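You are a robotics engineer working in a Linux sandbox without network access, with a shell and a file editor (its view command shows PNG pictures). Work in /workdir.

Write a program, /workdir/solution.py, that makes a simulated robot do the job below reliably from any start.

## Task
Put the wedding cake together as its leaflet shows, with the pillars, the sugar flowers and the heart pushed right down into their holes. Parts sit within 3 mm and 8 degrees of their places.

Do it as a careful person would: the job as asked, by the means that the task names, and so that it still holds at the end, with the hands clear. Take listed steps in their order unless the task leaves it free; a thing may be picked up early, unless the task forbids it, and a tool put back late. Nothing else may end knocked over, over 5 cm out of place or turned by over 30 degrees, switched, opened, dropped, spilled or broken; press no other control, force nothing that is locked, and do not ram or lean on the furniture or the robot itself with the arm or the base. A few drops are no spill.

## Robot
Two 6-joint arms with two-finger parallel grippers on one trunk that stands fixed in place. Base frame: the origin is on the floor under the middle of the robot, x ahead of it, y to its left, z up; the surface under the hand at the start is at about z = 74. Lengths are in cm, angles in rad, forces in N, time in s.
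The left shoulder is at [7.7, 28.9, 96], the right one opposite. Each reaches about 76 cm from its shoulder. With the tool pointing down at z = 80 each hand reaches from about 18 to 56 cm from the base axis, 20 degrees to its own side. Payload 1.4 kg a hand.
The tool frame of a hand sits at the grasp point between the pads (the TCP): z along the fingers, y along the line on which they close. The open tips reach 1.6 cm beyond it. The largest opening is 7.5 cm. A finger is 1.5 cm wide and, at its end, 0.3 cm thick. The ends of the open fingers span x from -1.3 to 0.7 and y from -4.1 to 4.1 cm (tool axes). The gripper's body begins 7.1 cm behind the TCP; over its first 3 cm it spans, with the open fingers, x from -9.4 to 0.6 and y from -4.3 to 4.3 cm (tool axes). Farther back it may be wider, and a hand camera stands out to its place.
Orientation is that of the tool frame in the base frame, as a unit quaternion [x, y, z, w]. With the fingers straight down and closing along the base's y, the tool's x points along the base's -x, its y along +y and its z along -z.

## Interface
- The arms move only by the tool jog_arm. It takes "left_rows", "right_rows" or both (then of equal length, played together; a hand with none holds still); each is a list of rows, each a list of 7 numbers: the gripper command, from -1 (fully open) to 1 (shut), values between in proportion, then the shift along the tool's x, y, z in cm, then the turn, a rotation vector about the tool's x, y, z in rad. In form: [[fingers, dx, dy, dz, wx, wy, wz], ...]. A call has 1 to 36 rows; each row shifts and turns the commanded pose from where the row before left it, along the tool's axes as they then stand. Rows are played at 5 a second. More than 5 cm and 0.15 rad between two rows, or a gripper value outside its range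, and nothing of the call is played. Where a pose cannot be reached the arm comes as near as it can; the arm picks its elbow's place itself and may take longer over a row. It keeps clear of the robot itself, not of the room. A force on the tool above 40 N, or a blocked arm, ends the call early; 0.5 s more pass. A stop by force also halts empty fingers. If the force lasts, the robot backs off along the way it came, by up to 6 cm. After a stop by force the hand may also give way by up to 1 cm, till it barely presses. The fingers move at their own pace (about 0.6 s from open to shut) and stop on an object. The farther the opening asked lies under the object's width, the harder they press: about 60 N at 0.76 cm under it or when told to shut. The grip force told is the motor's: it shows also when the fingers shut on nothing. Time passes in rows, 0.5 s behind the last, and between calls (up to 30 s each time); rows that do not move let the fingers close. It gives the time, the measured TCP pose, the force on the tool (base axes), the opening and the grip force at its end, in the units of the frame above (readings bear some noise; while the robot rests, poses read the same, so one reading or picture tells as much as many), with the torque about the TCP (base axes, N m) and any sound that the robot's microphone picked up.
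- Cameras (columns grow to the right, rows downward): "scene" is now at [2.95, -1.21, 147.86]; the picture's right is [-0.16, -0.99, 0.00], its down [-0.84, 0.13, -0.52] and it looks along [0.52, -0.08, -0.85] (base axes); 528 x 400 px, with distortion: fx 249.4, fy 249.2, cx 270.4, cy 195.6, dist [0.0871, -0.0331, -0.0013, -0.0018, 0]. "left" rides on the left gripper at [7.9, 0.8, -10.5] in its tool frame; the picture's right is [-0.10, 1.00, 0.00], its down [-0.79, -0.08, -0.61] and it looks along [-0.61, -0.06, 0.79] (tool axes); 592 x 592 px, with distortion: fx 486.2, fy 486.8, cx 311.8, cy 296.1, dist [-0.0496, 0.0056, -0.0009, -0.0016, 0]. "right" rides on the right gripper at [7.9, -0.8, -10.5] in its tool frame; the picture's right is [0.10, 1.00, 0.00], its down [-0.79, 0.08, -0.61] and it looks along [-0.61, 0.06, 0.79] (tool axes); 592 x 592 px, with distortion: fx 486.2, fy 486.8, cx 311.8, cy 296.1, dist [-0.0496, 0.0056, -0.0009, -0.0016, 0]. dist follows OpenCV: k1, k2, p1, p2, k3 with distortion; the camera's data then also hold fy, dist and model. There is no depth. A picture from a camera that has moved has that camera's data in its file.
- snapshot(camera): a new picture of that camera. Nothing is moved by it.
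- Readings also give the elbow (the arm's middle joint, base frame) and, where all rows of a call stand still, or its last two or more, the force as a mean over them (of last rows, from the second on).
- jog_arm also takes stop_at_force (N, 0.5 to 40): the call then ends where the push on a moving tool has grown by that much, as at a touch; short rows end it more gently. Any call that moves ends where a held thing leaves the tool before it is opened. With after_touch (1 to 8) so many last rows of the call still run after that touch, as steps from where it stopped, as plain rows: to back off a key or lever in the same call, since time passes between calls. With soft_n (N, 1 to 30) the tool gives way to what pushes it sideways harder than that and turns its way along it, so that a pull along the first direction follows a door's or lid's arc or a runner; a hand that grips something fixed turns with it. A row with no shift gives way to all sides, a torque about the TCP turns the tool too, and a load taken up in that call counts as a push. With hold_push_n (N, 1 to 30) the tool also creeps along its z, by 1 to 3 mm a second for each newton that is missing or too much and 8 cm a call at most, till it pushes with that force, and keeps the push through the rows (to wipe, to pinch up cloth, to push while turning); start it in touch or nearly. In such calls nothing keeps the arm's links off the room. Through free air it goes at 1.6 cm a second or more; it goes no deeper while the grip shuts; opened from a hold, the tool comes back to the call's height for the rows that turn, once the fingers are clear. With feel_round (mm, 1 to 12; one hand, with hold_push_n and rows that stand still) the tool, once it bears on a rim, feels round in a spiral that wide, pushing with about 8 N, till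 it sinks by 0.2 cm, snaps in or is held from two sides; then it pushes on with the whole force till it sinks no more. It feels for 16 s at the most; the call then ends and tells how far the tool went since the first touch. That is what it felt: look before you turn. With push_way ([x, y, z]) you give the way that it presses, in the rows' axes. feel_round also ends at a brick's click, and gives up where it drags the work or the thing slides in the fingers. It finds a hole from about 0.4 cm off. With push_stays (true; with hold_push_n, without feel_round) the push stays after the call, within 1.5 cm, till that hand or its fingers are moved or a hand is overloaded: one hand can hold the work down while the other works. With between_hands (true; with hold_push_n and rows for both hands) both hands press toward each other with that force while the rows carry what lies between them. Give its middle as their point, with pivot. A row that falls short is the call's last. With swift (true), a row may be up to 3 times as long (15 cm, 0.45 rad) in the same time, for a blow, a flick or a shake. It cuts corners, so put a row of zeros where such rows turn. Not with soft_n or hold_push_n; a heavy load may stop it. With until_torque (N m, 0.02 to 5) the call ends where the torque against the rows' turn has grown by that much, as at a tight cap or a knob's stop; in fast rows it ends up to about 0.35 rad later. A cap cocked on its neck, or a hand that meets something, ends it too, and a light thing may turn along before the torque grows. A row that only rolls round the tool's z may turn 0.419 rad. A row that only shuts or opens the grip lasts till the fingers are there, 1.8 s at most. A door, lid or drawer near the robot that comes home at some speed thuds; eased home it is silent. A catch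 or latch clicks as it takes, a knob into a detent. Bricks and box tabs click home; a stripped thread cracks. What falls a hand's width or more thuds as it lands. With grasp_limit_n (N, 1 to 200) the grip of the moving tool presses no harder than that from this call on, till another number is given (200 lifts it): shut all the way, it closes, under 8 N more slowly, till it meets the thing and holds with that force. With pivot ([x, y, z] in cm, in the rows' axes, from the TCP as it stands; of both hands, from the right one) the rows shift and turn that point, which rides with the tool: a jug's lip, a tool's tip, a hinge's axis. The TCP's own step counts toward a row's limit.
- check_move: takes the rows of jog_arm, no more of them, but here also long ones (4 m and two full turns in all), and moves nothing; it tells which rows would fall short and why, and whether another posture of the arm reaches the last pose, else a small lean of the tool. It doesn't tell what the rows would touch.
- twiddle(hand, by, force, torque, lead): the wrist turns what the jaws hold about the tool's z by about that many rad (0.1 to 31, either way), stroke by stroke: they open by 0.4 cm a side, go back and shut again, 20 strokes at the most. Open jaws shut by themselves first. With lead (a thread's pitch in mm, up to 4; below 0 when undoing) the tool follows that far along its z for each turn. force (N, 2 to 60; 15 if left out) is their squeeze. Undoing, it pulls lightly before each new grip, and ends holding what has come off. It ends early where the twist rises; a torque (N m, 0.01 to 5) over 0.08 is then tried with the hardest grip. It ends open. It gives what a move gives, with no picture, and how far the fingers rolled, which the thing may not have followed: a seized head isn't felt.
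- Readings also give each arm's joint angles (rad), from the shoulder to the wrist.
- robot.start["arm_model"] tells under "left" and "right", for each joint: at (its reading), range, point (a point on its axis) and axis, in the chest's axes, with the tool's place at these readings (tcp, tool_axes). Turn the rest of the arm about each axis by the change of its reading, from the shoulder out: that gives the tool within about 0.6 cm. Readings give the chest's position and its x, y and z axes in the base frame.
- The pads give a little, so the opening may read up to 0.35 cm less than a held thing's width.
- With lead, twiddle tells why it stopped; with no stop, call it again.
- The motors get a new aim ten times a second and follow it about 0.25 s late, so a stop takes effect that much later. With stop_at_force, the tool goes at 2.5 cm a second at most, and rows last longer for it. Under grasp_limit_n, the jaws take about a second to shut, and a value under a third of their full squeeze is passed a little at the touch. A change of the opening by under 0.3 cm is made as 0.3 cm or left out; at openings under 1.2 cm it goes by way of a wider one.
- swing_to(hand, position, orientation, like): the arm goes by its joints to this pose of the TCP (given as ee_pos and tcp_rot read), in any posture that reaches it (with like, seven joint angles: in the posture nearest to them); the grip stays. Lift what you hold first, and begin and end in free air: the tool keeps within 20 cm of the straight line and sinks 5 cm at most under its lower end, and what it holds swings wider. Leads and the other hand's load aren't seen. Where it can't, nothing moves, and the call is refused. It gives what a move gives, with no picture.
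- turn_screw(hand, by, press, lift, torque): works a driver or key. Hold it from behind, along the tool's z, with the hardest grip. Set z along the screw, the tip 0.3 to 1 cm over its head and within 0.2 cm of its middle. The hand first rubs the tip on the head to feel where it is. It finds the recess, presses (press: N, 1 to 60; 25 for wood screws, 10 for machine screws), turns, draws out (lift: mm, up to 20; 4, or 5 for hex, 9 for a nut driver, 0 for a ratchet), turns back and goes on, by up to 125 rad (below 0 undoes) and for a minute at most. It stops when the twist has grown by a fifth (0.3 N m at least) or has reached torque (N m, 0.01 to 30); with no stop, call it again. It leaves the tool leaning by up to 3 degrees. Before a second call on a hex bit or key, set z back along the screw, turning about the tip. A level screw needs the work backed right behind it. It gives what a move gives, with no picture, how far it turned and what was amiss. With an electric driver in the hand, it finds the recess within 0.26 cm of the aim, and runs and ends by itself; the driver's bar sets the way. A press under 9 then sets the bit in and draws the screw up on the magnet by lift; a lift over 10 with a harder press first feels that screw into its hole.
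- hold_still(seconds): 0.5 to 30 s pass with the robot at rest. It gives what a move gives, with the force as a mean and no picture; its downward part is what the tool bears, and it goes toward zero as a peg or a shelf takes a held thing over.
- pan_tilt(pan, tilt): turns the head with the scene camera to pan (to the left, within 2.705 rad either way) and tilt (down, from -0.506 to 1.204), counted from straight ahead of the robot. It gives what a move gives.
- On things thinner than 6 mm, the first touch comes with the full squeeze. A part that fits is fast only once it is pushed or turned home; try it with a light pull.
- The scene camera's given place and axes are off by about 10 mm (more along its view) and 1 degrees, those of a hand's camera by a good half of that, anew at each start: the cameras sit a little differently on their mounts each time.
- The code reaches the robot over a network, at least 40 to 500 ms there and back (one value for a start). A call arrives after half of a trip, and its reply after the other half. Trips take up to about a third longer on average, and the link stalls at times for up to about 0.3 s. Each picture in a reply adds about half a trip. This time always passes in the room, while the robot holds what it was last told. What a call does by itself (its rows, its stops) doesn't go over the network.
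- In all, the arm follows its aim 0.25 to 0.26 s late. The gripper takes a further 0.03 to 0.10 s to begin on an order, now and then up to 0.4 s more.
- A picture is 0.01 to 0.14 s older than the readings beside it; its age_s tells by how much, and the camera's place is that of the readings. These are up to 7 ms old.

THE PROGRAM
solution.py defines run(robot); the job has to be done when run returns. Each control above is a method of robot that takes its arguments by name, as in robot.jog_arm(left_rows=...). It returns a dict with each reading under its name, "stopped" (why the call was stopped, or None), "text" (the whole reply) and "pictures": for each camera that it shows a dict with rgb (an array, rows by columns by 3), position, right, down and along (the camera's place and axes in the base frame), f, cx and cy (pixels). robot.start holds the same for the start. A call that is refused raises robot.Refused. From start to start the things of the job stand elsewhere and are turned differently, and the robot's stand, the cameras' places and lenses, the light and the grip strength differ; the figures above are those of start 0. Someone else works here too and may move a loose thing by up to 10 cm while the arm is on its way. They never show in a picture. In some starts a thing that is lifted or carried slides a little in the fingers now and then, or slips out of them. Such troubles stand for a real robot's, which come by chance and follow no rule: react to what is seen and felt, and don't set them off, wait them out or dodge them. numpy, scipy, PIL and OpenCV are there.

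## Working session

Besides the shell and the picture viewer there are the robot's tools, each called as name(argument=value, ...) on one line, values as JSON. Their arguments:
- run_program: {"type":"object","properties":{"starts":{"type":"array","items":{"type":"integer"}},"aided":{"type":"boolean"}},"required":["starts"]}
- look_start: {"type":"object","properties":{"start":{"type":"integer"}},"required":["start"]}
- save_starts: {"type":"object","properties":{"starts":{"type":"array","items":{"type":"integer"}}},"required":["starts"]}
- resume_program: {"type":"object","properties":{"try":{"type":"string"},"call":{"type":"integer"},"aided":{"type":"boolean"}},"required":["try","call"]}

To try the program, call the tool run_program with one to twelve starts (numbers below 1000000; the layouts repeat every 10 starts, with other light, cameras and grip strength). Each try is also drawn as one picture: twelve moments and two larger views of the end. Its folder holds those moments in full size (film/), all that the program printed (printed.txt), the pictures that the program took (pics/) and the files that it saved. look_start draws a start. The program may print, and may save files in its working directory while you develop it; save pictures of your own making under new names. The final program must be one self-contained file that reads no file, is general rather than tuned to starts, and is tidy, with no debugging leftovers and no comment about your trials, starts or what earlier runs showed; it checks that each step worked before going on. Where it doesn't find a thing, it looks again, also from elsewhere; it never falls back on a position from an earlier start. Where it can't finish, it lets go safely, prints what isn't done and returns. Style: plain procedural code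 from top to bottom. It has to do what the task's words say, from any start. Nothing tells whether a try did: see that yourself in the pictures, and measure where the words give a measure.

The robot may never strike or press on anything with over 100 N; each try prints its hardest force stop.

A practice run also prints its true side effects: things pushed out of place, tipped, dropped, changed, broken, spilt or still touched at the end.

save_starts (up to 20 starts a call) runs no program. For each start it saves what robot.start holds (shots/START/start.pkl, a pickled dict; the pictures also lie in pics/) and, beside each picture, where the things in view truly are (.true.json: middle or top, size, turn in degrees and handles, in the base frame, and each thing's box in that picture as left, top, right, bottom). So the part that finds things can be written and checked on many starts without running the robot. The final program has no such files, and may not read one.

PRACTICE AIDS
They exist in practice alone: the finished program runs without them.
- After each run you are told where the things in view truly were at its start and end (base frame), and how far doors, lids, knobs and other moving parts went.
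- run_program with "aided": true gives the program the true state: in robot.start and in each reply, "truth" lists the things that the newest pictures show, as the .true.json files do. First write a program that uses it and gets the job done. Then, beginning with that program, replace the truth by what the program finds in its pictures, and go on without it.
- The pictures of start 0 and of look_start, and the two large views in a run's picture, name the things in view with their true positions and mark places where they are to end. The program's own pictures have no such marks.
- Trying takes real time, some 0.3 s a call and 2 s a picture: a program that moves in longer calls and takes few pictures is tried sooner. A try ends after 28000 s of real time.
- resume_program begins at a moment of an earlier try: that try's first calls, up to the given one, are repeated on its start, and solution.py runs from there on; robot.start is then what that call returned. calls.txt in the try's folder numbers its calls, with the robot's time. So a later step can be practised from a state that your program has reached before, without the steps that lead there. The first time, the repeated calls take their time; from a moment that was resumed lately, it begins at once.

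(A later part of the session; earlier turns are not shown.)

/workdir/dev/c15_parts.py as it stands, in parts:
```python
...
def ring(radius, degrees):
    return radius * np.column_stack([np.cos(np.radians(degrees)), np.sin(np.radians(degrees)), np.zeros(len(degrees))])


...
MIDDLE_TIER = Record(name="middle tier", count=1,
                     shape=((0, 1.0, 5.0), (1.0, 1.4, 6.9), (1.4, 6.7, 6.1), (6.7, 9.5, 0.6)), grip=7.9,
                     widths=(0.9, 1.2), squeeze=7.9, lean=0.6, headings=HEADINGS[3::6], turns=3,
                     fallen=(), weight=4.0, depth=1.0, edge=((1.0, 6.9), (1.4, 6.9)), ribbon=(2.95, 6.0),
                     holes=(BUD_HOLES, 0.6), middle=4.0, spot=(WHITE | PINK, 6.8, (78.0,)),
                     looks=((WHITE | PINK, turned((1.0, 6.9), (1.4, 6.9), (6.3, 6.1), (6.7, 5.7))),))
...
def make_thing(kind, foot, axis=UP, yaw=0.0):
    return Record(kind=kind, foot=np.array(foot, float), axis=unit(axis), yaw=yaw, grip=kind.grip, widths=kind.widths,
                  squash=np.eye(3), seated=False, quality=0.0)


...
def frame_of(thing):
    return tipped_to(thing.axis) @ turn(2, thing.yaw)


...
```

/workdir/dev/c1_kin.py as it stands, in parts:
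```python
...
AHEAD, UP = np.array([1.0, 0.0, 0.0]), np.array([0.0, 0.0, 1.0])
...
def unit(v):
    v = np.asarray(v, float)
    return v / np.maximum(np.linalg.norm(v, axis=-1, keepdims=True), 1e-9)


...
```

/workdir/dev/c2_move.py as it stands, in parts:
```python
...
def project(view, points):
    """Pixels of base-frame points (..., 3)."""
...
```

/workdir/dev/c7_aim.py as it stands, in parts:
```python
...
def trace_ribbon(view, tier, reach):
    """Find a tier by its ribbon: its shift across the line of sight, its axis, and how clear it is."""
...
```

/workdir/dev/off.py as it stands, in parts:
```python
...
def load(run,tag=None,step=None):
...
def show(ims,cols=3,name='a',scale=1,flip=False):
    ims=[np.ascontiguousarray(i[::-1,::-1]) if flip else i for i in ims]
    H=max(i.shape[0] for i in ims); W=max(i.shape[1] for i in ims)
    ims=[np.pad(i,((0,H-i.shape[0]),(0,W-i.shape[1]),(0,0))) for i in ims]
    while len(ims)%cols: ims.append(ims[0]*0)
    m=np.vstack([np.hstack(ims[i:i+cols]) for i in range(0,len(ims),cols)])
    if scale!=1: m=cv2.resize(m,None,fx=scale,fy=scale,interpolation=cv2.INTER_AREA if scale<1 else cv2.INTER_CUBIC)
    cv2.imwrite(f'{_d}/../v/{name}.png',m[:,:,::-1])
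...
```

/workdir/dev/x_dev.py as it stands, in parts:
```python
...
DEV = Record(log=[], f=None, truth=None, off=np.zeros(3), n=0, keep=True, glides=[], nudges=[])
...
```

```bash
cd /workdir; W=150 dev/st 069_start51 13 'last look|FETCH|turn|swag|inspect|pinch' 48 | tail -42
```

```text
    sight r [-.00 .02 .07] -0.55 moved [-.04 .03 .04] tip [-.44 .02 1.97] axis [-.26 .02 .97]
  watch ([-.13 .97 -.20] 24.97 2.43) t 349.70
    sight r [.04 -.01 -.06] -0.55 moved [.36 .07 .09] tip [-.45 .03 1.96] axis [-.26 .02 .97]
  watch ([.94 .24 -.26] 28.68 2.11) t 357.30
    sight r [.03 -.07 .06] -0.55 moved [-.03 .11 -.02] tip [-.47 .03 1.95] axis [-.26 .02 .97]
   aim 0 miss [-.16 .13 .10] twist [.00 -.01 -.03] doubt 1.02 (T [-.20 .09 .06] tilt 15 yaw 152.00)
    sight r [.03 -.07 .06] -0.55 moved [-.03 .02 -.25] tip [-.45 -.20 1.98] axis [-.27 .03 .96]
  watch ([.29 .92 -.25] 29.50 1.25) t 364.40
    sight r [.23 -.08 .05] -0.55 moved [-.23 .06 -.00] tip [-.47 -.19 1.97] axis [-.27 .03 .96]
  watch ([.97 -.11 -.23] 32.00 1.35) t 371.90
    sight r [-.00 .08 -.01] -0.55 moved [-.04 .09 -.51] tip [-.51 -.19 1.96] axis [-.26 .02 .96]
   aim 1 miss [-.20 -.09 .10] twist [.01 -.01 -.01] doubt 1.03 (T [-.14 .07 .07] tilt 15 yaw 150.00)
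    sight r [-.00 .08 -.01] -0.55 moved [-.05 .03 -.52] tip [-.36 -.04 1.71] axis [-.27 .02 .96]
  watch ([-.23 .95 -.22] 27.37 0.59) t 384.60
    sight r [.16 .02 -.04] 0.42 moved [-.28 -.09 -.14] tip [-.64 -.14 1.59] axis [-.26 .01 .96]
  watch ([.84 .52 -.16] 26.08 0.45) t 391.20
    sight r [.05 -.07 .07] -0.55 moved [-.06 .09 .18] tip [-.64 -.14 1.60] axis [-.26 .01 .96]
   aim 2 miss [-.31 -.06 .00] twist [.01 -.01 -.05] doubt 1.02 (T [.09 .18 .22] tilt 15 yaw 151.00)
    sight r [.05 -.07 .07] -0.55 moved [-.04 .08 .26] tip [-.64 -.12 1.28] axis [-.26 .02 .97]
   aim 3 miss [-.27 -.06 .00] twist [-.00 -.01 .00] doubt 1.03 (T [.17 .23 .23] tilt 15 yaw 148.00)
    sight r [.05 -.07 .07] -0.55 moved [-.04 .06 .17] tip [-.26 -.14 1.63] axis [-.28 .02 .96]
   aim 4 miss [.07 -.06 .00] twist [-.00 .01 -.00] doubt 1.03 (T [.18 .35 .21] tilt 16 yaw 148.00)
  TRY 0 [-.26 -.14 1.63] out 0.95 t 397.60
  watch ([.97 -.08 -.25] 26.96 -0.23) t 403.70
    sight r [.01 .01 .03] -0.55 moved [-.03 .02 -.31] tip [-.50 -.26 2.02] axis [-.26 .02 .96]
  watch ([.41 .55 -.73] 37.99 -0.39) t 412.00
    sight r None -0.55 moved [.12 .33 .37] tip [-.51 -.28 2.04] axis [-.26 .03 .96]
  watch ([.48 .86 -.20] 25.18 -0.74) t 419.40
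    sight r [.18 -.09 .08] -0.55 moved [.24 -.11 .19] tip [-.49 -.29 2.07] axis [-.27 .03 .96]
   aim 0 miss [-.18 -.20 .22] twist [.00 -.00 .00] doubt 1.12 (T [.16 .27 .25] tilt 15 yaw 148.00)
    sight r [.18 -.09 .08] -0.55 moved [-.21 .11 .05] tip [-.24 -.07 1.53] axis [-.27 .01 .96]
  watch ([-.16 .66 -.73] 34.63 -0.88) t 430.60
    sight r None -0.55 moved [.11 -.24 -.28] tip [-.24 -.08 1.55] axis [-.27 .01 .96]
  watch ([.83 .56 -.00] 25.53 -1.31) t 437.20
    sight r None -0.55 moved [.19 -.30 .16] tip [-.23 -.11 1.57] axis [-.27 .01 .96]
   aim 1 miss [.10 -.03 .00] twist [-.01 -.00 -.00] doubt 1.12 (T [.20 .27 .25] tilt 15 yaw 148.00)
    sight r None -0.55 moved [.22 -.35 .19] tip [-.32 -.07 1.53] axis [-.26 .01 .96]
  watch ([-.32 .95 -.03] 25.71 -1.40) t 445.70
    sight r None -0.55 moved [.05 .06 -.29] tip [-.32 -.08 1.54] axis [-.26 .01 .96]
  watch ([.94 -.25 -.22] 33.59 -1.40) t 456.40
    sight r [.01 .16 -.05] -0.55 moved [.04 .21 -.19] tip [-.33 -.10 1.56] axis [-.26 .01 .96]
   aim 2 miss [.00 -.02 .00] twist [-.01 -.01 -.00] doubt 1.12 (T [.19 .26 .26] tilt 15 yaw 148.00)
```

```bash
cd /workdir; dev/o <<'E'
ims=[]
for r in ('069_start51','069_start56','069_start50','069_start54','068_start51'):
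  S=load(r,'sight',13); out=[]
  for k,v in enumerate(S):
    t=make_thing(MIDDLE_TIER,v.guess[1],v.guess[2],v.guess[3]); t.squash=v.squash
    sh,ax,cl=trace_ribbon(v,t,v.reach); ray=unit(t.foot-v.pos); y=np.linalg.eigh(v.squash)[1][:,0]
    out.append('%.2f(%.1f)'%(DEV.wide,abs(ray@y)))
    if r=='069_start51' and k in (0,1,2,7):
        t.foot,t.axis=t.foot+sh,ax
        c=project(v,t.foot+3*UP).astype(int)
        x,y=np.clip(c[0]-170,0,252),np.clip(c[1]-130,0,332)
        im=cv2.resize(v.rgb[y:y+260,x:x+340],None,fx=2,fy=2,interpolation=cv2.INTER_CUBIC)
        P=t.foot+(ring(6,np.arange(0,360,6))+2.95*UP)@frame_of(t).T@t.squash
        for q in (project(v,P)-[x,y]+.5)*2: cv2.circle(im,tuple(q.astype(int)),1,(0,0,255),-1)
        ims.append(im)
  print(r,np.linalg.eigvalsh(v.squash)[0].round(2),*out[:22])
show(ims,2)
E
```

```text
069_start51 0.82 -0.12(0.6) 1.03(0.2) -0.02(0.9) -0.02(0.8) -0.17(0.2) -0.02(0.9) -0.25(0.9) -0.55(0.3) -0.07(0.8) -0.02(0.7) -0.02(0.7) -0.02(0.9) -0.02(0.2) -1.00(0.3) -0.12(0.3) -0.02(0.4) -1.40(0.8) -1.45(0.7) -0.02(0.4) 0.03(0.9) -0.75(0.1) -0.22(0.5)
069_start56 0.89 -0.10(0.4) 0.05(0.9) 0.08(0.9) -0.10(0.3) -0.02(0.7) -0.02(0.7) -0.02(0.8) -0.02(0.9) -0.02(0.8)
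069_start50 0.8 0.15(0.9) -0.22(0.3) -0.35(0.2) -0.02(0.8) -0.20(0.3) -0.05(0.4) -0.02(0.6) 0.08(1.0) 0.13(1.0) 0.20(1.0) 0.13(1.0)
069_start54 0.83 0.05(0.5) 0.10(1.0) 0.10(1.0) -0.12(0.7) -0.07(0.7) 0.18(0.7)
068_start51 0.84 -0.32(0.4) -0.35(0.9) -0.30(0.1) -0.27(0.2) -0.02(0.8) -0.02(0.9)
```

View /workdir/v/a.png

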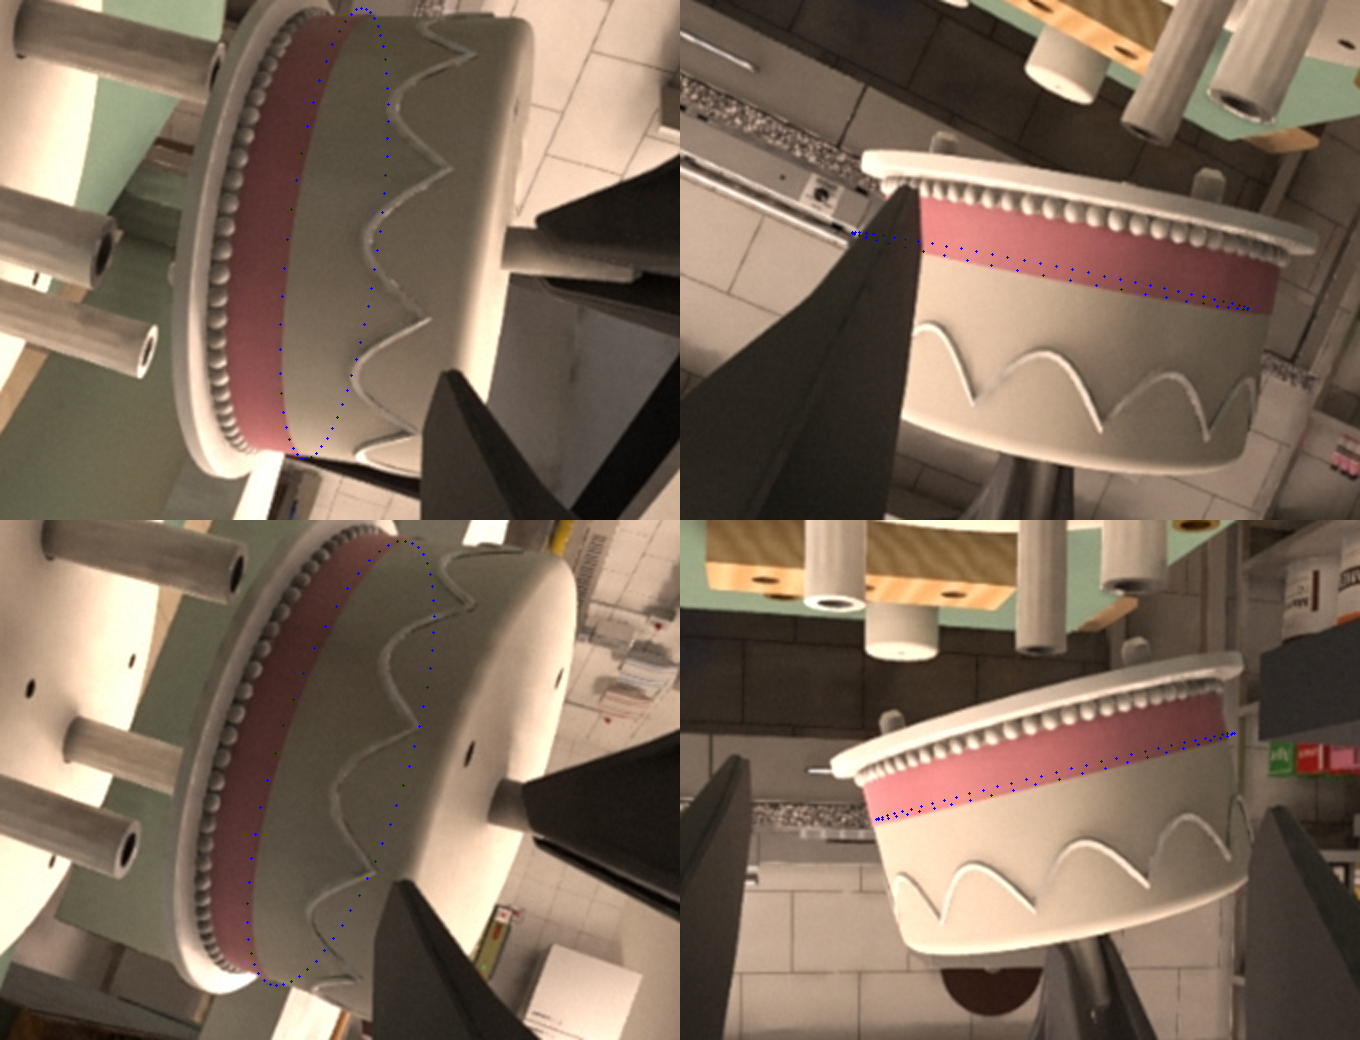

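```bash
cd /workdir; cat mk; wc -l dev/c*_*.py; cat dev/e35.py; cat dev/z_end.py; ls runs | tail -5
```

```text
#!/bin/bash
cd /workdir; cat dev/c1_kin.py dev/c15_parts.py $(python3 -c "import glob;print(*sorted(glob.glob('dev/c[2-9]*_*.py'),key=lambda f:f.replace('_','!')))") dev/x_dev.py "$@" dev/z_end.py > /workdir/solution.py; python3 -m py_compile solution.py; rm -f v/a.png
   101 dev/c15_parts.py
   158 dev/c1_kin.py
   218 dev/c2_move.py
   119 dev/c3_cal.py
   195 dev/c4_plan.py
   274 dev/c55_see.py
   119 dev/c5_grasp.py
   161 dev/c6_start.py
   217 dev/c7_aim.py
   367 dev/c85_seat.py
   245 dev/c8_fetch.py
    63 dev/c9_run.py
  2237 total
def run(robot):
    steps(fresh(robot), range(19))
_run = run
def run(robot):
    import traceback
    try: _run(robot)
    except Exception: say('CRASH', traceback.format_exc()[-900:]); print('CRASH')
069_start51
069_start53
069_start54
069_start56
069_start57
```

```bash
cd /workdir; cat dev/c8_fetch.py
```

```text
# ---------------------------------------------------------------- fetching a part

def forget(world, thing):
    world.things = [other for other in world.things if other is not thing]


def loose(world, kind):
    return [thing for thing in world.things if thing.kind is kind and not thing.seated]


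def at_risk(world, thing):
    """Whether a loose part lies on the cake or on the edge of the flower block, from where it may fall."""
    beside_block = distance_to([(*world.fixtures["block"][0][:-1], 999)], middle_of(thing) + 200 * UP)
    return thing.foot[2] > CAKE_TOP - 1 or abs(beside_block) < 0.6 * thing.kind.spot[1]


def look_round(world, arm, target, distance, count, without=None, steepness=0.8):
    """Pictures of the target from sides that differ as much as they can."""
    park(world, other_arm(world, arm))
    q, rays, distances = viewpoints(world, arm, target, distance, distance + 12)
    scores = 2 * np.minimum(open_view(world, arm, target, rays, without), 0.8) - 0.07 * distances + 0.5 * ease_of(q) \
        - 2 * np.abs(rays[:, 2] + steepness) + 3
    views = []
    while len(views) < count:
        best = travel_to_best(world, arm, q, scores - 0.2 * norm(q - arm.q))
        if best is None:
            break
        views.append(look(world, arm))
        scores -= 3 * np.exp(-(norm(rays - rays[best]) / 0.55) ** 2)
    return views


def inspect(world, arm, thing):
    """Look closely at how a part lies. Gives it as it is now, or None if it isn't there."""
    arm.grip = -1.0
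    views = look_round(world, arm, middle_of(thing), 18 + 1.5 * thing.kind.spot[1], 3, thing)
    forget(world, thing)
    seen = fit_thing(world, make_thing(thing.kind, thing.foot, thing.axis, thing.yaw), views, 2.0) if views else None
    for v in views: keep(v, 'inspect', thing=dev_thing(seen))  #D
    say('  inspect', arm.name, dev_thing(seen), 'was', middle_of(thing), dev_truth(world, seen))  #D
    if not seen or seen.quality < 0.3 or any(overlap(seen, other) for other in world.things):
        world.refuted.append(thing)
        return None
    if seen.kind is MIDDLE_TIER:
        seen.yaw = tier_turn(make_thing(MIDDLE_TIER, seen.foot), views)
        say('  yaw', seen.yaw and np.degrees(seen.yaw))  #D
        if seen.yaw is None:
            return None
    world.things.append(seen)
    return seen


def holds(arm):
    """Whether the fingers are stopped at about the width of their load."""
    least, most = arm.load.widths
    return max(least - 0.4, 0.2) < arm.gap < 1.15 * most + 0.3


def let_go(world, arm, extra=1.0):
    """Ease off, open the fingers a little and draw back along them."""
    arm.load, arm.weight = None, 0.0
    play(world, arm, [arm.q])
    set_opening(world, arm, arm.gap + extra)
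    slide(world, arm, arm.pos - 4.5 * arm.rot[:, 2], arm.rot, 0.35)


def pinch_dowel(world, arm):
    """Shut the fingers on the middle tier's dowel: hard enough to carry it, but so that the cake keeps no dent.

    They open again at once if they press too hard, or if they stall at the first touch, which tends to end that way.
    """
    limit, needed, touch = MIDDLE_TIER.squeeze + 0.7 * world.slips, 5.0 + 0.7 * world.slips, 1.055
    for attempt in range(14):
        set_opening(world, arm, (5.5, 3.1, 4.6, 4.2)[attempt % 4], grasp_limit_n=200)
        wait(world, 0.5)
        set_opening(world, arm, 0, grasp_limit_n=min(limit, 10))
        forces = [arm.squeeze]
        log = ['%.2f/%.1f' % (arm.gap, arm.squeeze)]  #D
        if arm.gap > max(touch, 0.92 + arm.squeeze / 79) and (attempt < 7 or arm.squeeze > 6.3):
            say('  pinch', *log, 'hangs')  #D
            continue
        too_hard = arm.squeeze > 13 and arm.gap < touch - 0.17
        while len(forces) < 5 and not too_hard:
            wait(world, 0.5)
            too_hard = arm.squeeze > 19 or arm.squeeze > 13 and (arm.gap < 0.9 or forces[-1] > 13)
            forces.append(arm.squeeze)
            log.append('%.2f/%.1f' % (arm.gap, arm.squeeze))  #D
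        say('  pinch', *log)  #D
        if too_hard:
            touch -= 0.03
        elif np.mean(forces[-2:]) > needed:
            return
        else:
            limit, needed = limit + 0.7, needed - 0.3
    set_opening(world, arm, 2.6)


def reach_for(world, arm, thing, rot, in_sight):
    """Bring the open fingers round the part, correcting by the hand's own camera. Tells whether they are there."""
    tried = any(norm(place - grip_point(thing)) < 1 for place, _ in arm.failed)
    for back in (2.0, 0.0):
        if in_sight:
            view = look(world, arm)
            shift, quality, _ = match(view, thing, 1.0)
            if quality < (0.08 if tried or thing.kind is MIDDLE_TIER else 0.25) and back:
                keep(view, 'last', thing=dev_thing(thing)); say('  last look FAILS', shift, quality, _)  #D
                return False
            shift = tier_shift(view, thing) if thing.kind is MIDDLE_TIER else shift * (quality > 0.25)
            keep(view, 'last', thing=dev_thing(thing)); say('  last look', shift, quality, _)  #D
            thing.foot = thing.foot + shift
        slide(world, arm, grip_point(thing) - rot @ PINCH - back * rot[:, 2], rot, 0.25)
    miss = nudge(world, arm, PINCH, grip_point(thing), 0.12, 0.15, 4)
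    say('  at grip', -miss, arm.force)  #D
    if norm(miss) > 0.6:
        let_go(world, arm, 0)
    return norm(miss) <= 0.6


def grip(world, arm, thing, rot, in_sight=True):
    """Take the part and lift it clear. Tells whether the hand holds it."""
    kind = thing.kind
    arm.grip = 1 - open_gap(thing) / 3.75
    if not (park(world, other_arm(world, arm))
            and travel(world, arm, joints_for(arm, grip_point(thing) - rot @ PINCH - 4.5 * rot[:, 2], rot))
            and reach_for(world, arm, thing, rot, in_sight)):
        say('  not reached')  #D
        return False
    if kind is MIDDLE_TIER:
        pinch_dowel(world, arm)
    else:
        set_opening(world, arm, 0, grasp_limit_n=kind.squeeze)
        wait(world, 1.5 if kind in TIERS else 0.5)
    frame = rot.T @ frame_of(thing)
    pinch = (thing.foot + thing.grip * thing.axis - arm.pos) @ arm.rot * [1, 0, 1]
    arm.load = Record(kind=kind, foot=pinch - thing.grip * frame[:, 2], frame=frame, widths=thing.widths, rays=[])
    if holds(arm):
        arm.weight = kind.weight
        top, rot = arm.pos + lift_for(world, thing) * UP, arm.rot
        slide(world, arm, top + 0.5 * UP, rot, 0.25)
        if arm.pos[2] < top[2] - 0.5:
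            slide(world, arm, top + 1.5 * UP, rot, 0.25)
    keep(look(world, arm), 'lifted'); say('  lifted gap', arm.gap, arm.squeeze, 'lean', np.arctan2(-frame[0, 2], -frame[2, 2]), 'pinch', pinch, dev_truth(world, held(arm)))  #D
    if holds(arm):
        forget(world, thing)
        return True
    world.slips += kind is MIDDLE_TIER and arm.weight > 0 and world.slips < 2
    let_go(world, arm, open_gap(thing) - arm.gap)
    return False


def free_spots(world, room):
    """Places on the table with so much room round them, spread over it."""
    points = grid_around(*world.cake[:2], 24, 55)[::3, ::3].reshape(-1, 3) + TABLE_Z * UP
    inside = np.array([cv2.pointPolygonTest(world.table, tuple(point[:2]), True) for point in points])
    solids = [(*solid[:-1], 999) for solid in solids_of(world, world.things)]
    spare = np.minimum(distance_to(solids, points + 200 * UP), inside - 1) - room
    scores = np.where(spare > 0, np.minimum(spare, 2.5) - 0.1 * norm(points[:, :2] - [32, 0]), -99)
    spots = []
    while len(spots) < 10 and scores.max() > -99:
        spots.append(points[scores.argmax()])
        scores[norm(points - spots[-1]) < 7] = -99
    return spots


def lay_down(world, arm, merits):
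    """Put the held part on the table so that it can be taken anew, in a better way."""
    load, kind = arm.load, arm.load.kind
    headings, leans = (a.ravel() for a in np.meshgrid(HEADINGS[::2], np.radians(np.arange(-50, 66, 5.0))))
    rest = np.pi / 2 if kind in (HEART, PILLAR) else LYING * (kind in FLOWERS)
    rots = np.vstack([leaning(headings, leans), turn(2, HEADINGS) @ load.frame.T])
    axes, width = rots @ load.frame[:, 2], load.widths[1]
    tilts = np.arccos(axes[:, 2].clip(-1, 1))
    points = np.vstack([points for _, points in kind.looks] + [0 * UP]) - kind.middle * UP
    heights = 0.15 - np.array([(points @ tipped_to(axis)[2]).min() for axis in axes])
    middle, options = load.foot + kind.middle * load.frame[:, 2], []
    for spot in free_spots(world, kind.spot[1] + 1.8):
        pos = spot + heights[:, None] * UP - rots @ middle
        room = rate(world, arm, pos, rots, ((0, 0, width + 1.5), (3, 0, width), (0, 4.5, width + 1.5)))
        scores = np.where(room < 0.8, -99, 0.3 * room - 3 * np.abs(tilts - rest + 0.1 * (kind in FLOWERS)))
        for _ in range(6 if rest else 1):
            best = scores.argmax()
            if scores[best] < -50:
                break
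            way = unit(axes[best] * [1, 1, 0])
            thing = posed(make_thing(kind, spot), np.sin(rest) * way + np.cos(rest) * UP, np.arctan2(way[1], way[0]))
            thing.foot[2] += resting_height(world, thing) - middle_of(thing)[2]
            options.append((scores[best] + max(best_grasp(world, thing, merits).score, -2), thing, pos[best], rots[best]))
            scores[unit(axes * [1, 1, 0]) @ way > 0.8] = -99
    if options:
        scores, things, pos, rots = zip(*options)
        best = travel_to_best(world, arm, joints_for(arm, np.array(pos) + 3 * UP, np.array(rots)), np.array(scores) - max(scores))
        if best is not None:
            slide(world, arm, pos[best] + 0.5 * UP, rots[best], 0.3)
            nudge(world, arm, 0 * UP, pos[best], 0.4, 0.12, 3)
            say('  lay down', dev_thing(things[best]), 'score', scores[best], 'tilt', np.degrees(np.arccos((rots[best] @ load.frame)[2, 2])), 'n', len(options), arm.pos - pos[best])  #D
            let_go(world, arm, 1.5)
            world.things.append(things[best])
            return
    say('  NO LAY DOWN', len(options))  #D
    let_go(world, arm)


def plan_fetch(world, things, merits):
    """The best grip on any of these parts: one that leads to the seat (`direct`), or else one for laying it down anew."""
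    for rank, planner in enumerate((lambda world, thing: best_grasp(world, thing, merits), grasp_to_lay_down, grasp_in_corner)):
        plan = max((planner(world, thing) for thing in things), key=lambda plan: plan.score)
        plan.direct, plan.rank = rank == 0, rank
        if plan.score > 0:
            break
    return plan


def fetch(world, seat):
    """Get a part for the seat into a hand that can put it there. Gives that arm, or None."""
    kind, merits = seat.kind, seat_merits(world, seat)
    say('FETCH', kind.name, seat.point, {h: m.max(1).round(1) for h, m in merits.items()})  #D
    for _ in range(10):
        for _ in range(2):
            if not loose(world, kind):
                find_again(world, kind)
        things = loose(world, kind)
        if not things:
            break
        plan = plan_fetch(world, [thing for thing in things if at_risk(world, thing)] or things, merits)
        arm = plan.arm if plan.score > -4 else world.arms[HANDS[int(plan.thing.foot[1] < 0)]]
        thing, rank = inspect(world, arm, plan.thing), plan.rank
        if not thing:
            find_again(world, kind, middle_of(plan.thing))
            continue
        plan = plan_fetch(world, [thing], merits)
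        if plan.rank > rank and plan_fetch(world, loose(world, kind), merits).rank < plan.rank:
            continue
        say('  plan', plan.score, plan.rank, plan.score > -4 and plan.arm.name + str(plan.rank or '') + 's' * (plan.grip == 1), 't', world.reply['time_s'])  #D
        if plan.score > -4:
            thing.grip, thing.widths = plan.grip, plan.widths
            if grip(world, plan.arm, thing, plan.rot):
                if plan.direct:
                    return plan.arm
                lay_down(world, plan.arm, merits)
            else:
                plan.arm.failed.append((grip_point(thing), plan.rot))
            thing.grip, thing.widths = kind.grip, kind.widths
    return None
```

```bash
cd /workdir; cat dev/c5_grasp.py dev/c9_run.py; cat dev/x_dev.py
```

```text
# ---------------------------------------------------------------- choosing postures

SEAT_LEANS = np.radians(np.arange(10, 81, 10.0))
ANY_LEANS = np.radians(np.arange(-170, 181, 10.0))
LYING = 1.2  # the tilt of a flower that rests on its head and the end of its stem
SLANT = 0.25  # the tilt at which the middle tier is put on its pillars


def open_gap(thing):
    return np.clip(thing.widths[1] + 1.4, 2.4, 7.5)


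def ease_of(q):
    """A preference for postures away from the joints' limits and from the stretched arm."""
    return np.minimum(joint_room(q), 0.3) + np.minimum(np.nan_to_num(q[..., 2]), 0.7) \
        - 0.1 * np.nan_to_num(np.abs(q[..., 4:])).sum(-1)


def rate(world, arm, pos, rot, steps, gripped=None, least=-0.1):
    """How good many tool poses are over steps of (rise, way back along the fingers, opening); -9 if they won't do."""
    room = np.full(len(pos), 9.0)
    for rise, back, gap in steps:
        live = room > least
        q = joints_for(arm, pos[live] + rise * UP - back * rot[live, :, 2], rot[live])
        room[live] = np.minimum(room[live], clearance(world, arm, q, gap, gripped))
    return np.where(room > least, np.interp(room, (-1, 0, 0.6), (-3, 0, 1.2)) + ease_of(joints_for(arm, pos, rot)), -9)


def low_side(world, rots):
    """The side of the middle tier that goes down first: along the closing line, between two of its pegs."""
    ways = unit(BUD_HOLES * [1, 1, 0]) @ turn(2, world.cake[2]).T
    return ways[np.abs(rots[..., 1] @ ways.T).argmax(-1)]


def seat_scores(world, arm, seat, foot, rots):
    """How good these orientations of the tool are for putting a part, held with its foot there, into the seat."""
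    depth, width = seat.travel, seat.kind.widths[1]
    steps = ((-depth, 0, width + 0.6), (-depth / 2, 0, width), (0, 0, width), (2.2, 0, width), (-depth, 3.5, width + 0.6))
    pos = seat.point - rots @ foot
    elbow_bend = np.nan_to_num(joints_for(arm, pos, rots)[:, 2], nan=1.0)
    if seat.kind is MIDDLE_TIER:
        low = low_side(world, rots)
        slanted = rotation(SLANT * np.cross(UP, low)) @ rots
        q = joints_for(arm, seat.point + UP - slanted @ foot + np.array([1.5 * low, -2.5 * low]), slanted)
        elbow_bend = np.where(joint_room(q) > 0.05, q[..., 2], 0).min(0) - 0.3
    return rate(world, arm, pos, rots, steps) - 2.5 * np.maximum(0.6 - elbow_bend, 0)


def seat_merits(world, seat):
    """For each hand, how good each lean on the part and each side to grip it from is for this seat."""
    kind, merits = seat.kind, {hand: [] for hand in HANDS}
    for lean in SEAT_LEANS:
        rots = leaning(world.cake[2] + kind.headings, lean)
        for hand, arm in world.arms.items():
            scores = seat_scores(world, arm, seat, PINCH - kind.grip * rots[0, 2], rots)
            merits[hand].append(np.tile(scores.reshape(kind.turns, -1).max(0), kind.turns) - 0.8 * abs(lean - kind.lean))
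    return {hand: np.array(merit) for hand, merit in merits.items()}


def grasp_scores(world, arm, thing, rots, least=-0.1):
    """How good these orientations of the tool are for gripping a part and lifting it."""
    gap, point = open_gap(thing), grip_point(thing)
    steps = ((0, 0, gap), (0, 2, gap), (0, 4.5, gap), (lift_for(world, thing), 0, thing.widths[1]))
    scores = rate(world, arm, point - rots @ PINCH, rots, steps, point, least) - np.abs(rots[:, 2, 1])
    if thing.kind is MIDDLE_TIER:  # it stands about square to the table and gives least when pinched on a diagonal
        scores += 6 * (scores > 0.5) * (1 - np.exp(-(rots[:, 0, 1] * rots[:, 1, 1] / 0.3) ** 2))
    for place, rot in arm.failed:
        scores -= 2.5 * np.exp(-(norm(place - point) / 3) ** 2 - (norm(rots[:, :, 2] - rot[:, 2]) / 0.5) ** 2)
    return scores


def grip_point(thing):
    """Where the part is pinched: on its axis, or just above it where the fingertips would meet the table."""
    point = thing.foot + thing.grip * thing.axis
    return point + np.clip(TABLE_Z + 0.85 - point[2], 0, 0.4) * UP


def lift_for(world, thing):
    """How far the thing has to be lifted to come clear of its holder."""
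    return 1.5 + max(support_at(world, grip_point(thing) + UP) - thing.foot[2], 0)


def best_grasp(world, thing, merits, leans=SEAT_LEANS):
    """The best way to grip the thing across its axis, given each hand's merit at each lean."""
    best = Record(score=-9.0, thing=thing)
    for hand, merit in merits.items():
        arm, useful = world.arms[hand], merit > -4
        if useful.any():
            rots = frame_of(thing) @ leaning(thing.kind.headings, leans[:, None])[useful]
            scores = grasp_scores(world, arm, thing, rots) + merit[useful]
            if scores.max() > best.score:
                best = Record(score=scores.max(), thing=thing, arm=arm, rot=rots[scores.argmax()],
                              grip=thing.grip, widths=thing.widths)
    return best


def grasp_to_lay_down(world, thing):
    """The best grip that only serves to lay the part down elsewhere."""
    slant = np.abs(ANY_LEANS - LYING * (thing.kind in FLOWERS) - 0.15)
    slant = np.minimum(slant, np.abs(ANY_LEANS + LYING - 0.15))
    merit = np.tile(3 - 1.5 * np.maximum(slant[:, None] - 0.65, 0), len(thing.kind.headings))
    return best_grasp(world, thing, dict.fromkeys(HANDS, merit), ANY_LEANS)


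def grasp_in_corner(world, thing):
    """Such a grip for a part that is hemmed in: askew, by a flower's stem, or brushing what is beside it."""
    best, kind = Record(score=-9.0, thing=thing), thing.kind
    across = frame_of(thing) @ leaning(HEADINGS, ANY_LEANS[:, None]).reshape(-1, 3, 3)
    ways = [(kind.grip, kind.widths, 0.0)] + [(kind.grip, kind.widths, 0.45), (1.0, (0.5, 0.6), 0.0)] * (kind in FLOWERS)
    for grip, widths, skew in ways:
        trial = Record(**dict(vars(thing), grip=grip, widths=widths))
        rots = across @ rotation(world.random.uniform(-1, 1, (len(across), 3)) * [skew, 0.1, skew])
        for arm in world.arms.values():
            scores = grasp_scores(world, arm, trial, rots, -0.6) + 2 - np.abs(rots[:, :, 1] @ thing.axis)
            if scores.max() > best.score:
                best = Record(score=scores.max(), thing=thing, arm=arm, rot=rots[scores.argmax()], grip=grip, widths=widths)
    return best


# ---------------------------------------------------------------- the job

def make_seat(kind, point, marks=None, width=0.6, steepness=0.45):
    """A place for a part: where its foot goes in, and the holes by which that place is recognised."""
    return Record(kind=kind, point=point, marks=np.array([point]) if marks is None else marks, width=width,
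                  steepness=steepness, travel={COLLAR.name: 3.0, TOP_TIER.name: 0.3}.get(kind.name, kind.depth))


def seats_of(world):
    """The places of all parts, in the leaflet's order and from far to near."""
    holes, middle = cake_holes(world.cake), np.array([*world.cake[:2], 0])
    bores = holes[6:9] + (PILLAR_TOP - CAKE_TOP) * UP
    bud_holes = middle + MIDDLE_TOP * UP + BUD_HOLES * [1, 1, 0] @ turn(2, world.cake[2]).T
    return [make_seat(LARGE_ROSE, holes[9]),
            *[make_seat(PILLAR, hole, width=1.7) for hole in holes[6:9]],
            *[make_seat(COLLAR, bore, width=1.05, steepness=0.4) for bore in bores],
            *[make_seat(ROSE, hole) for hole in holes[[0, 5, 1, 4, 2, 3]]],
            make_seat(MIDDLE_TIER, middle + PILLAR_TOP * UP, bores, 1.05, 0.22),
            make_seat(TOP_TIER, middle + DOWEL_TOP * UP, bud_holes, steepness=0.35),
            *[make_seat(BUD, hole) for hole in bud_holes],
            make_seat(HEART, middle + SUMMIT * UP)]


def place(world, number):
    """Fill a seat, starting over where something goes wrong. Tells whether its part is seen to sit in it."""
    for _ in range(4):
        for arm in world.arms.values():
            take_over(world, arm)
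        seat = seats_of(world)[number]
        arm = fetch(world, seat)
        if arm is None:
            break
        if put(world, arm, seat):
            return True
        last_place = arm.pos
        say('  PUT FAILED', bool(arm.load), arm.gap)  #D
        if arm.load and holds(arm):
            slide(world, arm, arm.pos + 2.5 * UP, arm.rot, 0.25)
            lay_down(world, arm, seat_merits(world, seat))
        arm.load, arm.weight, arm.grip = None, 0.0, -1.0
        follow_cake(world)
        find_again(world, seat.kind, last_place)
    return False


def run(robot):
    world = Record(robot=robot, arms={hand: make_arm(robot.start, hand) for hand in HANDS}, things=[], fixtures={},
                   refuted=[], slips=0, random=np.random.default_rng(0))
    take_readings(world, robot.start)
    if not get_ready(world):
        print("Nothing is done: the bottom tier was not found.")
        return
    survey(world)
    names = [seat.kind.name for seat in seats_of(world)]
    done = 0
    while done < len(names) and place(world, done):
        done += 1
    for arm in world.arms.values():
        arm.grip = -1.0
        park(world, arm)
    print("Not put in place: " + ", ".join(names[done:]) + "." if done < len(names) else "The cake is put together.")


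import pickle, time, io
DEV = Record(log=[], f=None, truth=None, off=np.zeros(3), n=0, keep=True, glides=[], nudges=[])
def say(*a):
    if DEV.f is None: DEV.f = open('log.txt', 'w')
    def fmt(x):
        if isinstance(x, float): return '%.2f' % x
        if isinstance(x, np.ndarray): return '[' + ' '.join(('%.2f' % v).replace('0.', '.', int(abs(v) < .995)) for v in x.ravel()) + ']'
        if isinstance(x, (tuple, list)): return '(' + ' '.join(map(fmt, x)) + ')'
        if isinstance(x, dict): return ' '.join('%s:%s' % (k, fmt(v)) for k, v in x.items())
        return str(x)
    print(*map(fmt, a), file=DEV.f, flush=True)
NAMES = {'middle tier': 'middle cake tier', 'top tier': 'top cake tier', 'pillar': 'cake pillar', 'collar': 'pillar collar', 'rose': 'sugar rose', 'large rose': 'large sugar rose', 'rosebud': 'sugar rosebud', 'heart': 'heart topper'}
def dev_thing(t): return t and (t.kind.name, t.foot.copy(), t.axis.copy(), float(t.yaw), float(t.quality))
def dev_truth(world, thing):
    if not thing or not DEV.truth: return ''
    c = thing.foot + thing.axis * thing.kind.shape[-1][1] / 2
    L = [t for t in DEV.truth if t['name'] == NAMES[thing.kind.name]]
    if not L: return 'T?'
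    t = min(L, key=lambda t: norm(np.array(t['centre']) + DEV.off - c))
    return ('T', np.array(t['centre']) + DEV.off - c, 'tilt', t.get('tilt', 0), 'yaw', t.get('yaw'))
def keep(view, tag=None, **kw):
    d = {k: v for k, v in vars(view).items() if k not in ('arm', 'rgb', 'colours')}
    if DEV.keep: pickle.dump(dict(d, hand=view.arm.name if view.arm else None, errors=view.arm.errors if view.arm else None, table=getattr(view.arm, 'table_colour', None), tag=tag, step=DEV.n, truth=DEV.truth, off=DEV.off, png=cv2.imencode('.jpg', view.rgb[..., ::-1], [1, 97, cv2.IMWRITE_JPEG_SAMPLING_FACTOR, cv2.IMWRITE_JPEG_SAMPLING_FACTOR_444])[1], **kw), open('log.pkl', 'ab'))
    return view
def note(reply):
    return [x for x in reply['text'].split('\n') if not x.startswith(('left_', 'right_', 'chest', 'head pan', 'time_s', 'stops so far', 'left joints', 'right joints')) and x.strip()]
class Spy:
    def __init__(s, robot): s.r, s.start, s.Refused, s.calls = robot, robot.start, robot.Refused, 0
    def __getattr__(s, name):
        def call(**k):
            if s.calls > getattr(DEV, 'budget', 2600): raise RuntimeError('BUDGET')
            r = getattr(s.r, name)(**k); s.calls += 1; DEV.truth = r.get('truth') or DEV.truth
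            if name != 'snapshot' and (r['stopped'] or note(r)): say('!!', name, r['time_s'], str(r['stopped'])[:90], str(note(r))[:170])
            return r
        return call
class Pk(pickle.Pickler):
    def persistent_id(s, o): return o.name if any(o is k for k in KINDS) else None
class Un(pickle.Unpickler):
    def persistent_load(s, n): return next(k for k in KINDS if k.name == n)
def checkpoint(world, n):
    d = {k: v for k, v in vars(world).items() if k not in ('robot', 'reply')}
    pickle.dump((DEV.glides, DEV.nudges), open('glides.pkl', 'wb'))
    Pk(open('w%s.pkl' % n, 'wb')).dump((d, DEV.off)); say('=== CHECKPOINT', n, 'call', world.robot.calls, 't', world.reply['time_s'], 'cpu', time.process_time())
def resume(robot, run, n, call=0):
    d, DEV.off = Un(open('/workdir/runs/%s/w%s.pkl' % (run, n), 'rb')).load(); w = Record(robot=Spy(robot), **d); w.robot.calls = call
    for a in w.arms.values():
        if a.trail.ndim == 2: a.trail, a.droop = a.trail.mean(0), (a.trail[1] - a.trail[0]) / 2; a.stiction = a.trail * 1.1
    for t in w.things: t.squash = np.eye(3); t.grip, t.widths = t.kind.grip, t.kind.widths; t.seated = getattr(t, 'seated', None) or bool(getattr(t, 'seat', None))
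    take_readings(w, robot.start); blind(w); w.seats = seats_of(w); upgrade(w); return w
def upgrade(w):
    for k, v in dict(refuted=[], slips=0).items(): vars(w).setdefault(k, v)
    for a in w.arms.values(): vars(a).setdefault('failed', []); vars(a).setdefault('give', np.array([1, 1.1, 1, 1.2, 1.2, 1]))
    return w
def blind(w):
    if 'truth' in w.robot.start and not getattr(w, 'blind', 0): w.blind = 1; w.robot.pan_tilt(pan=2.6, tilt=-.5); w.robot.snapshot(camera='scene')
def fresh(robot):
    w = Record(robot=Spy(robot), arms={h: make_arm(robot.start, h) for h in HANDS}, things=[], fixtures={}, refuted=[], slips=0, random=np.random.default_rng(0))
    take_readings(w, robot.start); say('ready', get_ready(w), w.cake, w.reply['time_s'])
    c = [t for t in DEV.truth or [] if t['name'] == 'bottom cake tier']
    if c: DEV.off = np.array([*(w.cake[:2] - c[0]['centre'][:2]), 0])
    blind(w); survey(w)
    for t in w.things: say('  found', dev_thing(t))
    w.seats = seats_of(w); return w
def steps(w, which):
    for n in which:
        DEV.n = n; checkpoint(w, n); ok = place(w, n); say('RESULT', n, w.seats[n].kind.name, ok)
        if not ok: return
    checkpoint(w, n + 1)
    for a in w.arms.values(): a.grip = -1.; park(w, a)
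def restart(robot, prefix, n):
    """the checkpoint of the run with this prefix on the same layout, for a fresh start"""
    import glob
    T = {t['name']: t['centre'] for t in robot.start['truth']}; best = None
    for d in glob.glob('/workdir/runs/%s*/w%s.pkl' % (prefix, n)):
        w = Un(open(d, 'rb')).load()[0]
        m = norm(w['cake'][:2] - T['bottom cake tier'][:2]) + sum(min(norm(t.foot[:2] - T[NAMES[k.name]][:2]) for t in w['things'] if t.kind is k) for k in TIERS if NAMES[k.name] in T and any(t.kind is k for t in w['things']))
        if best is None or m < best[0]: best = m, d
    d, DEV.off = Un(open(best[1], 'rb')).load(); w = Record(robot=Spy(robot), **d); say('restart', best)
    for a in w.arms.values(): a.load, a.weight, a.grip = None, 0., -1.
    take_readings(w, robot.start); blind(w); upgrade(w)
    for a in w.arms.values(): take_over(w, a)
    for a in w.arms.values(): park(w, a)
    w.seats = seats_of(w); return w
```

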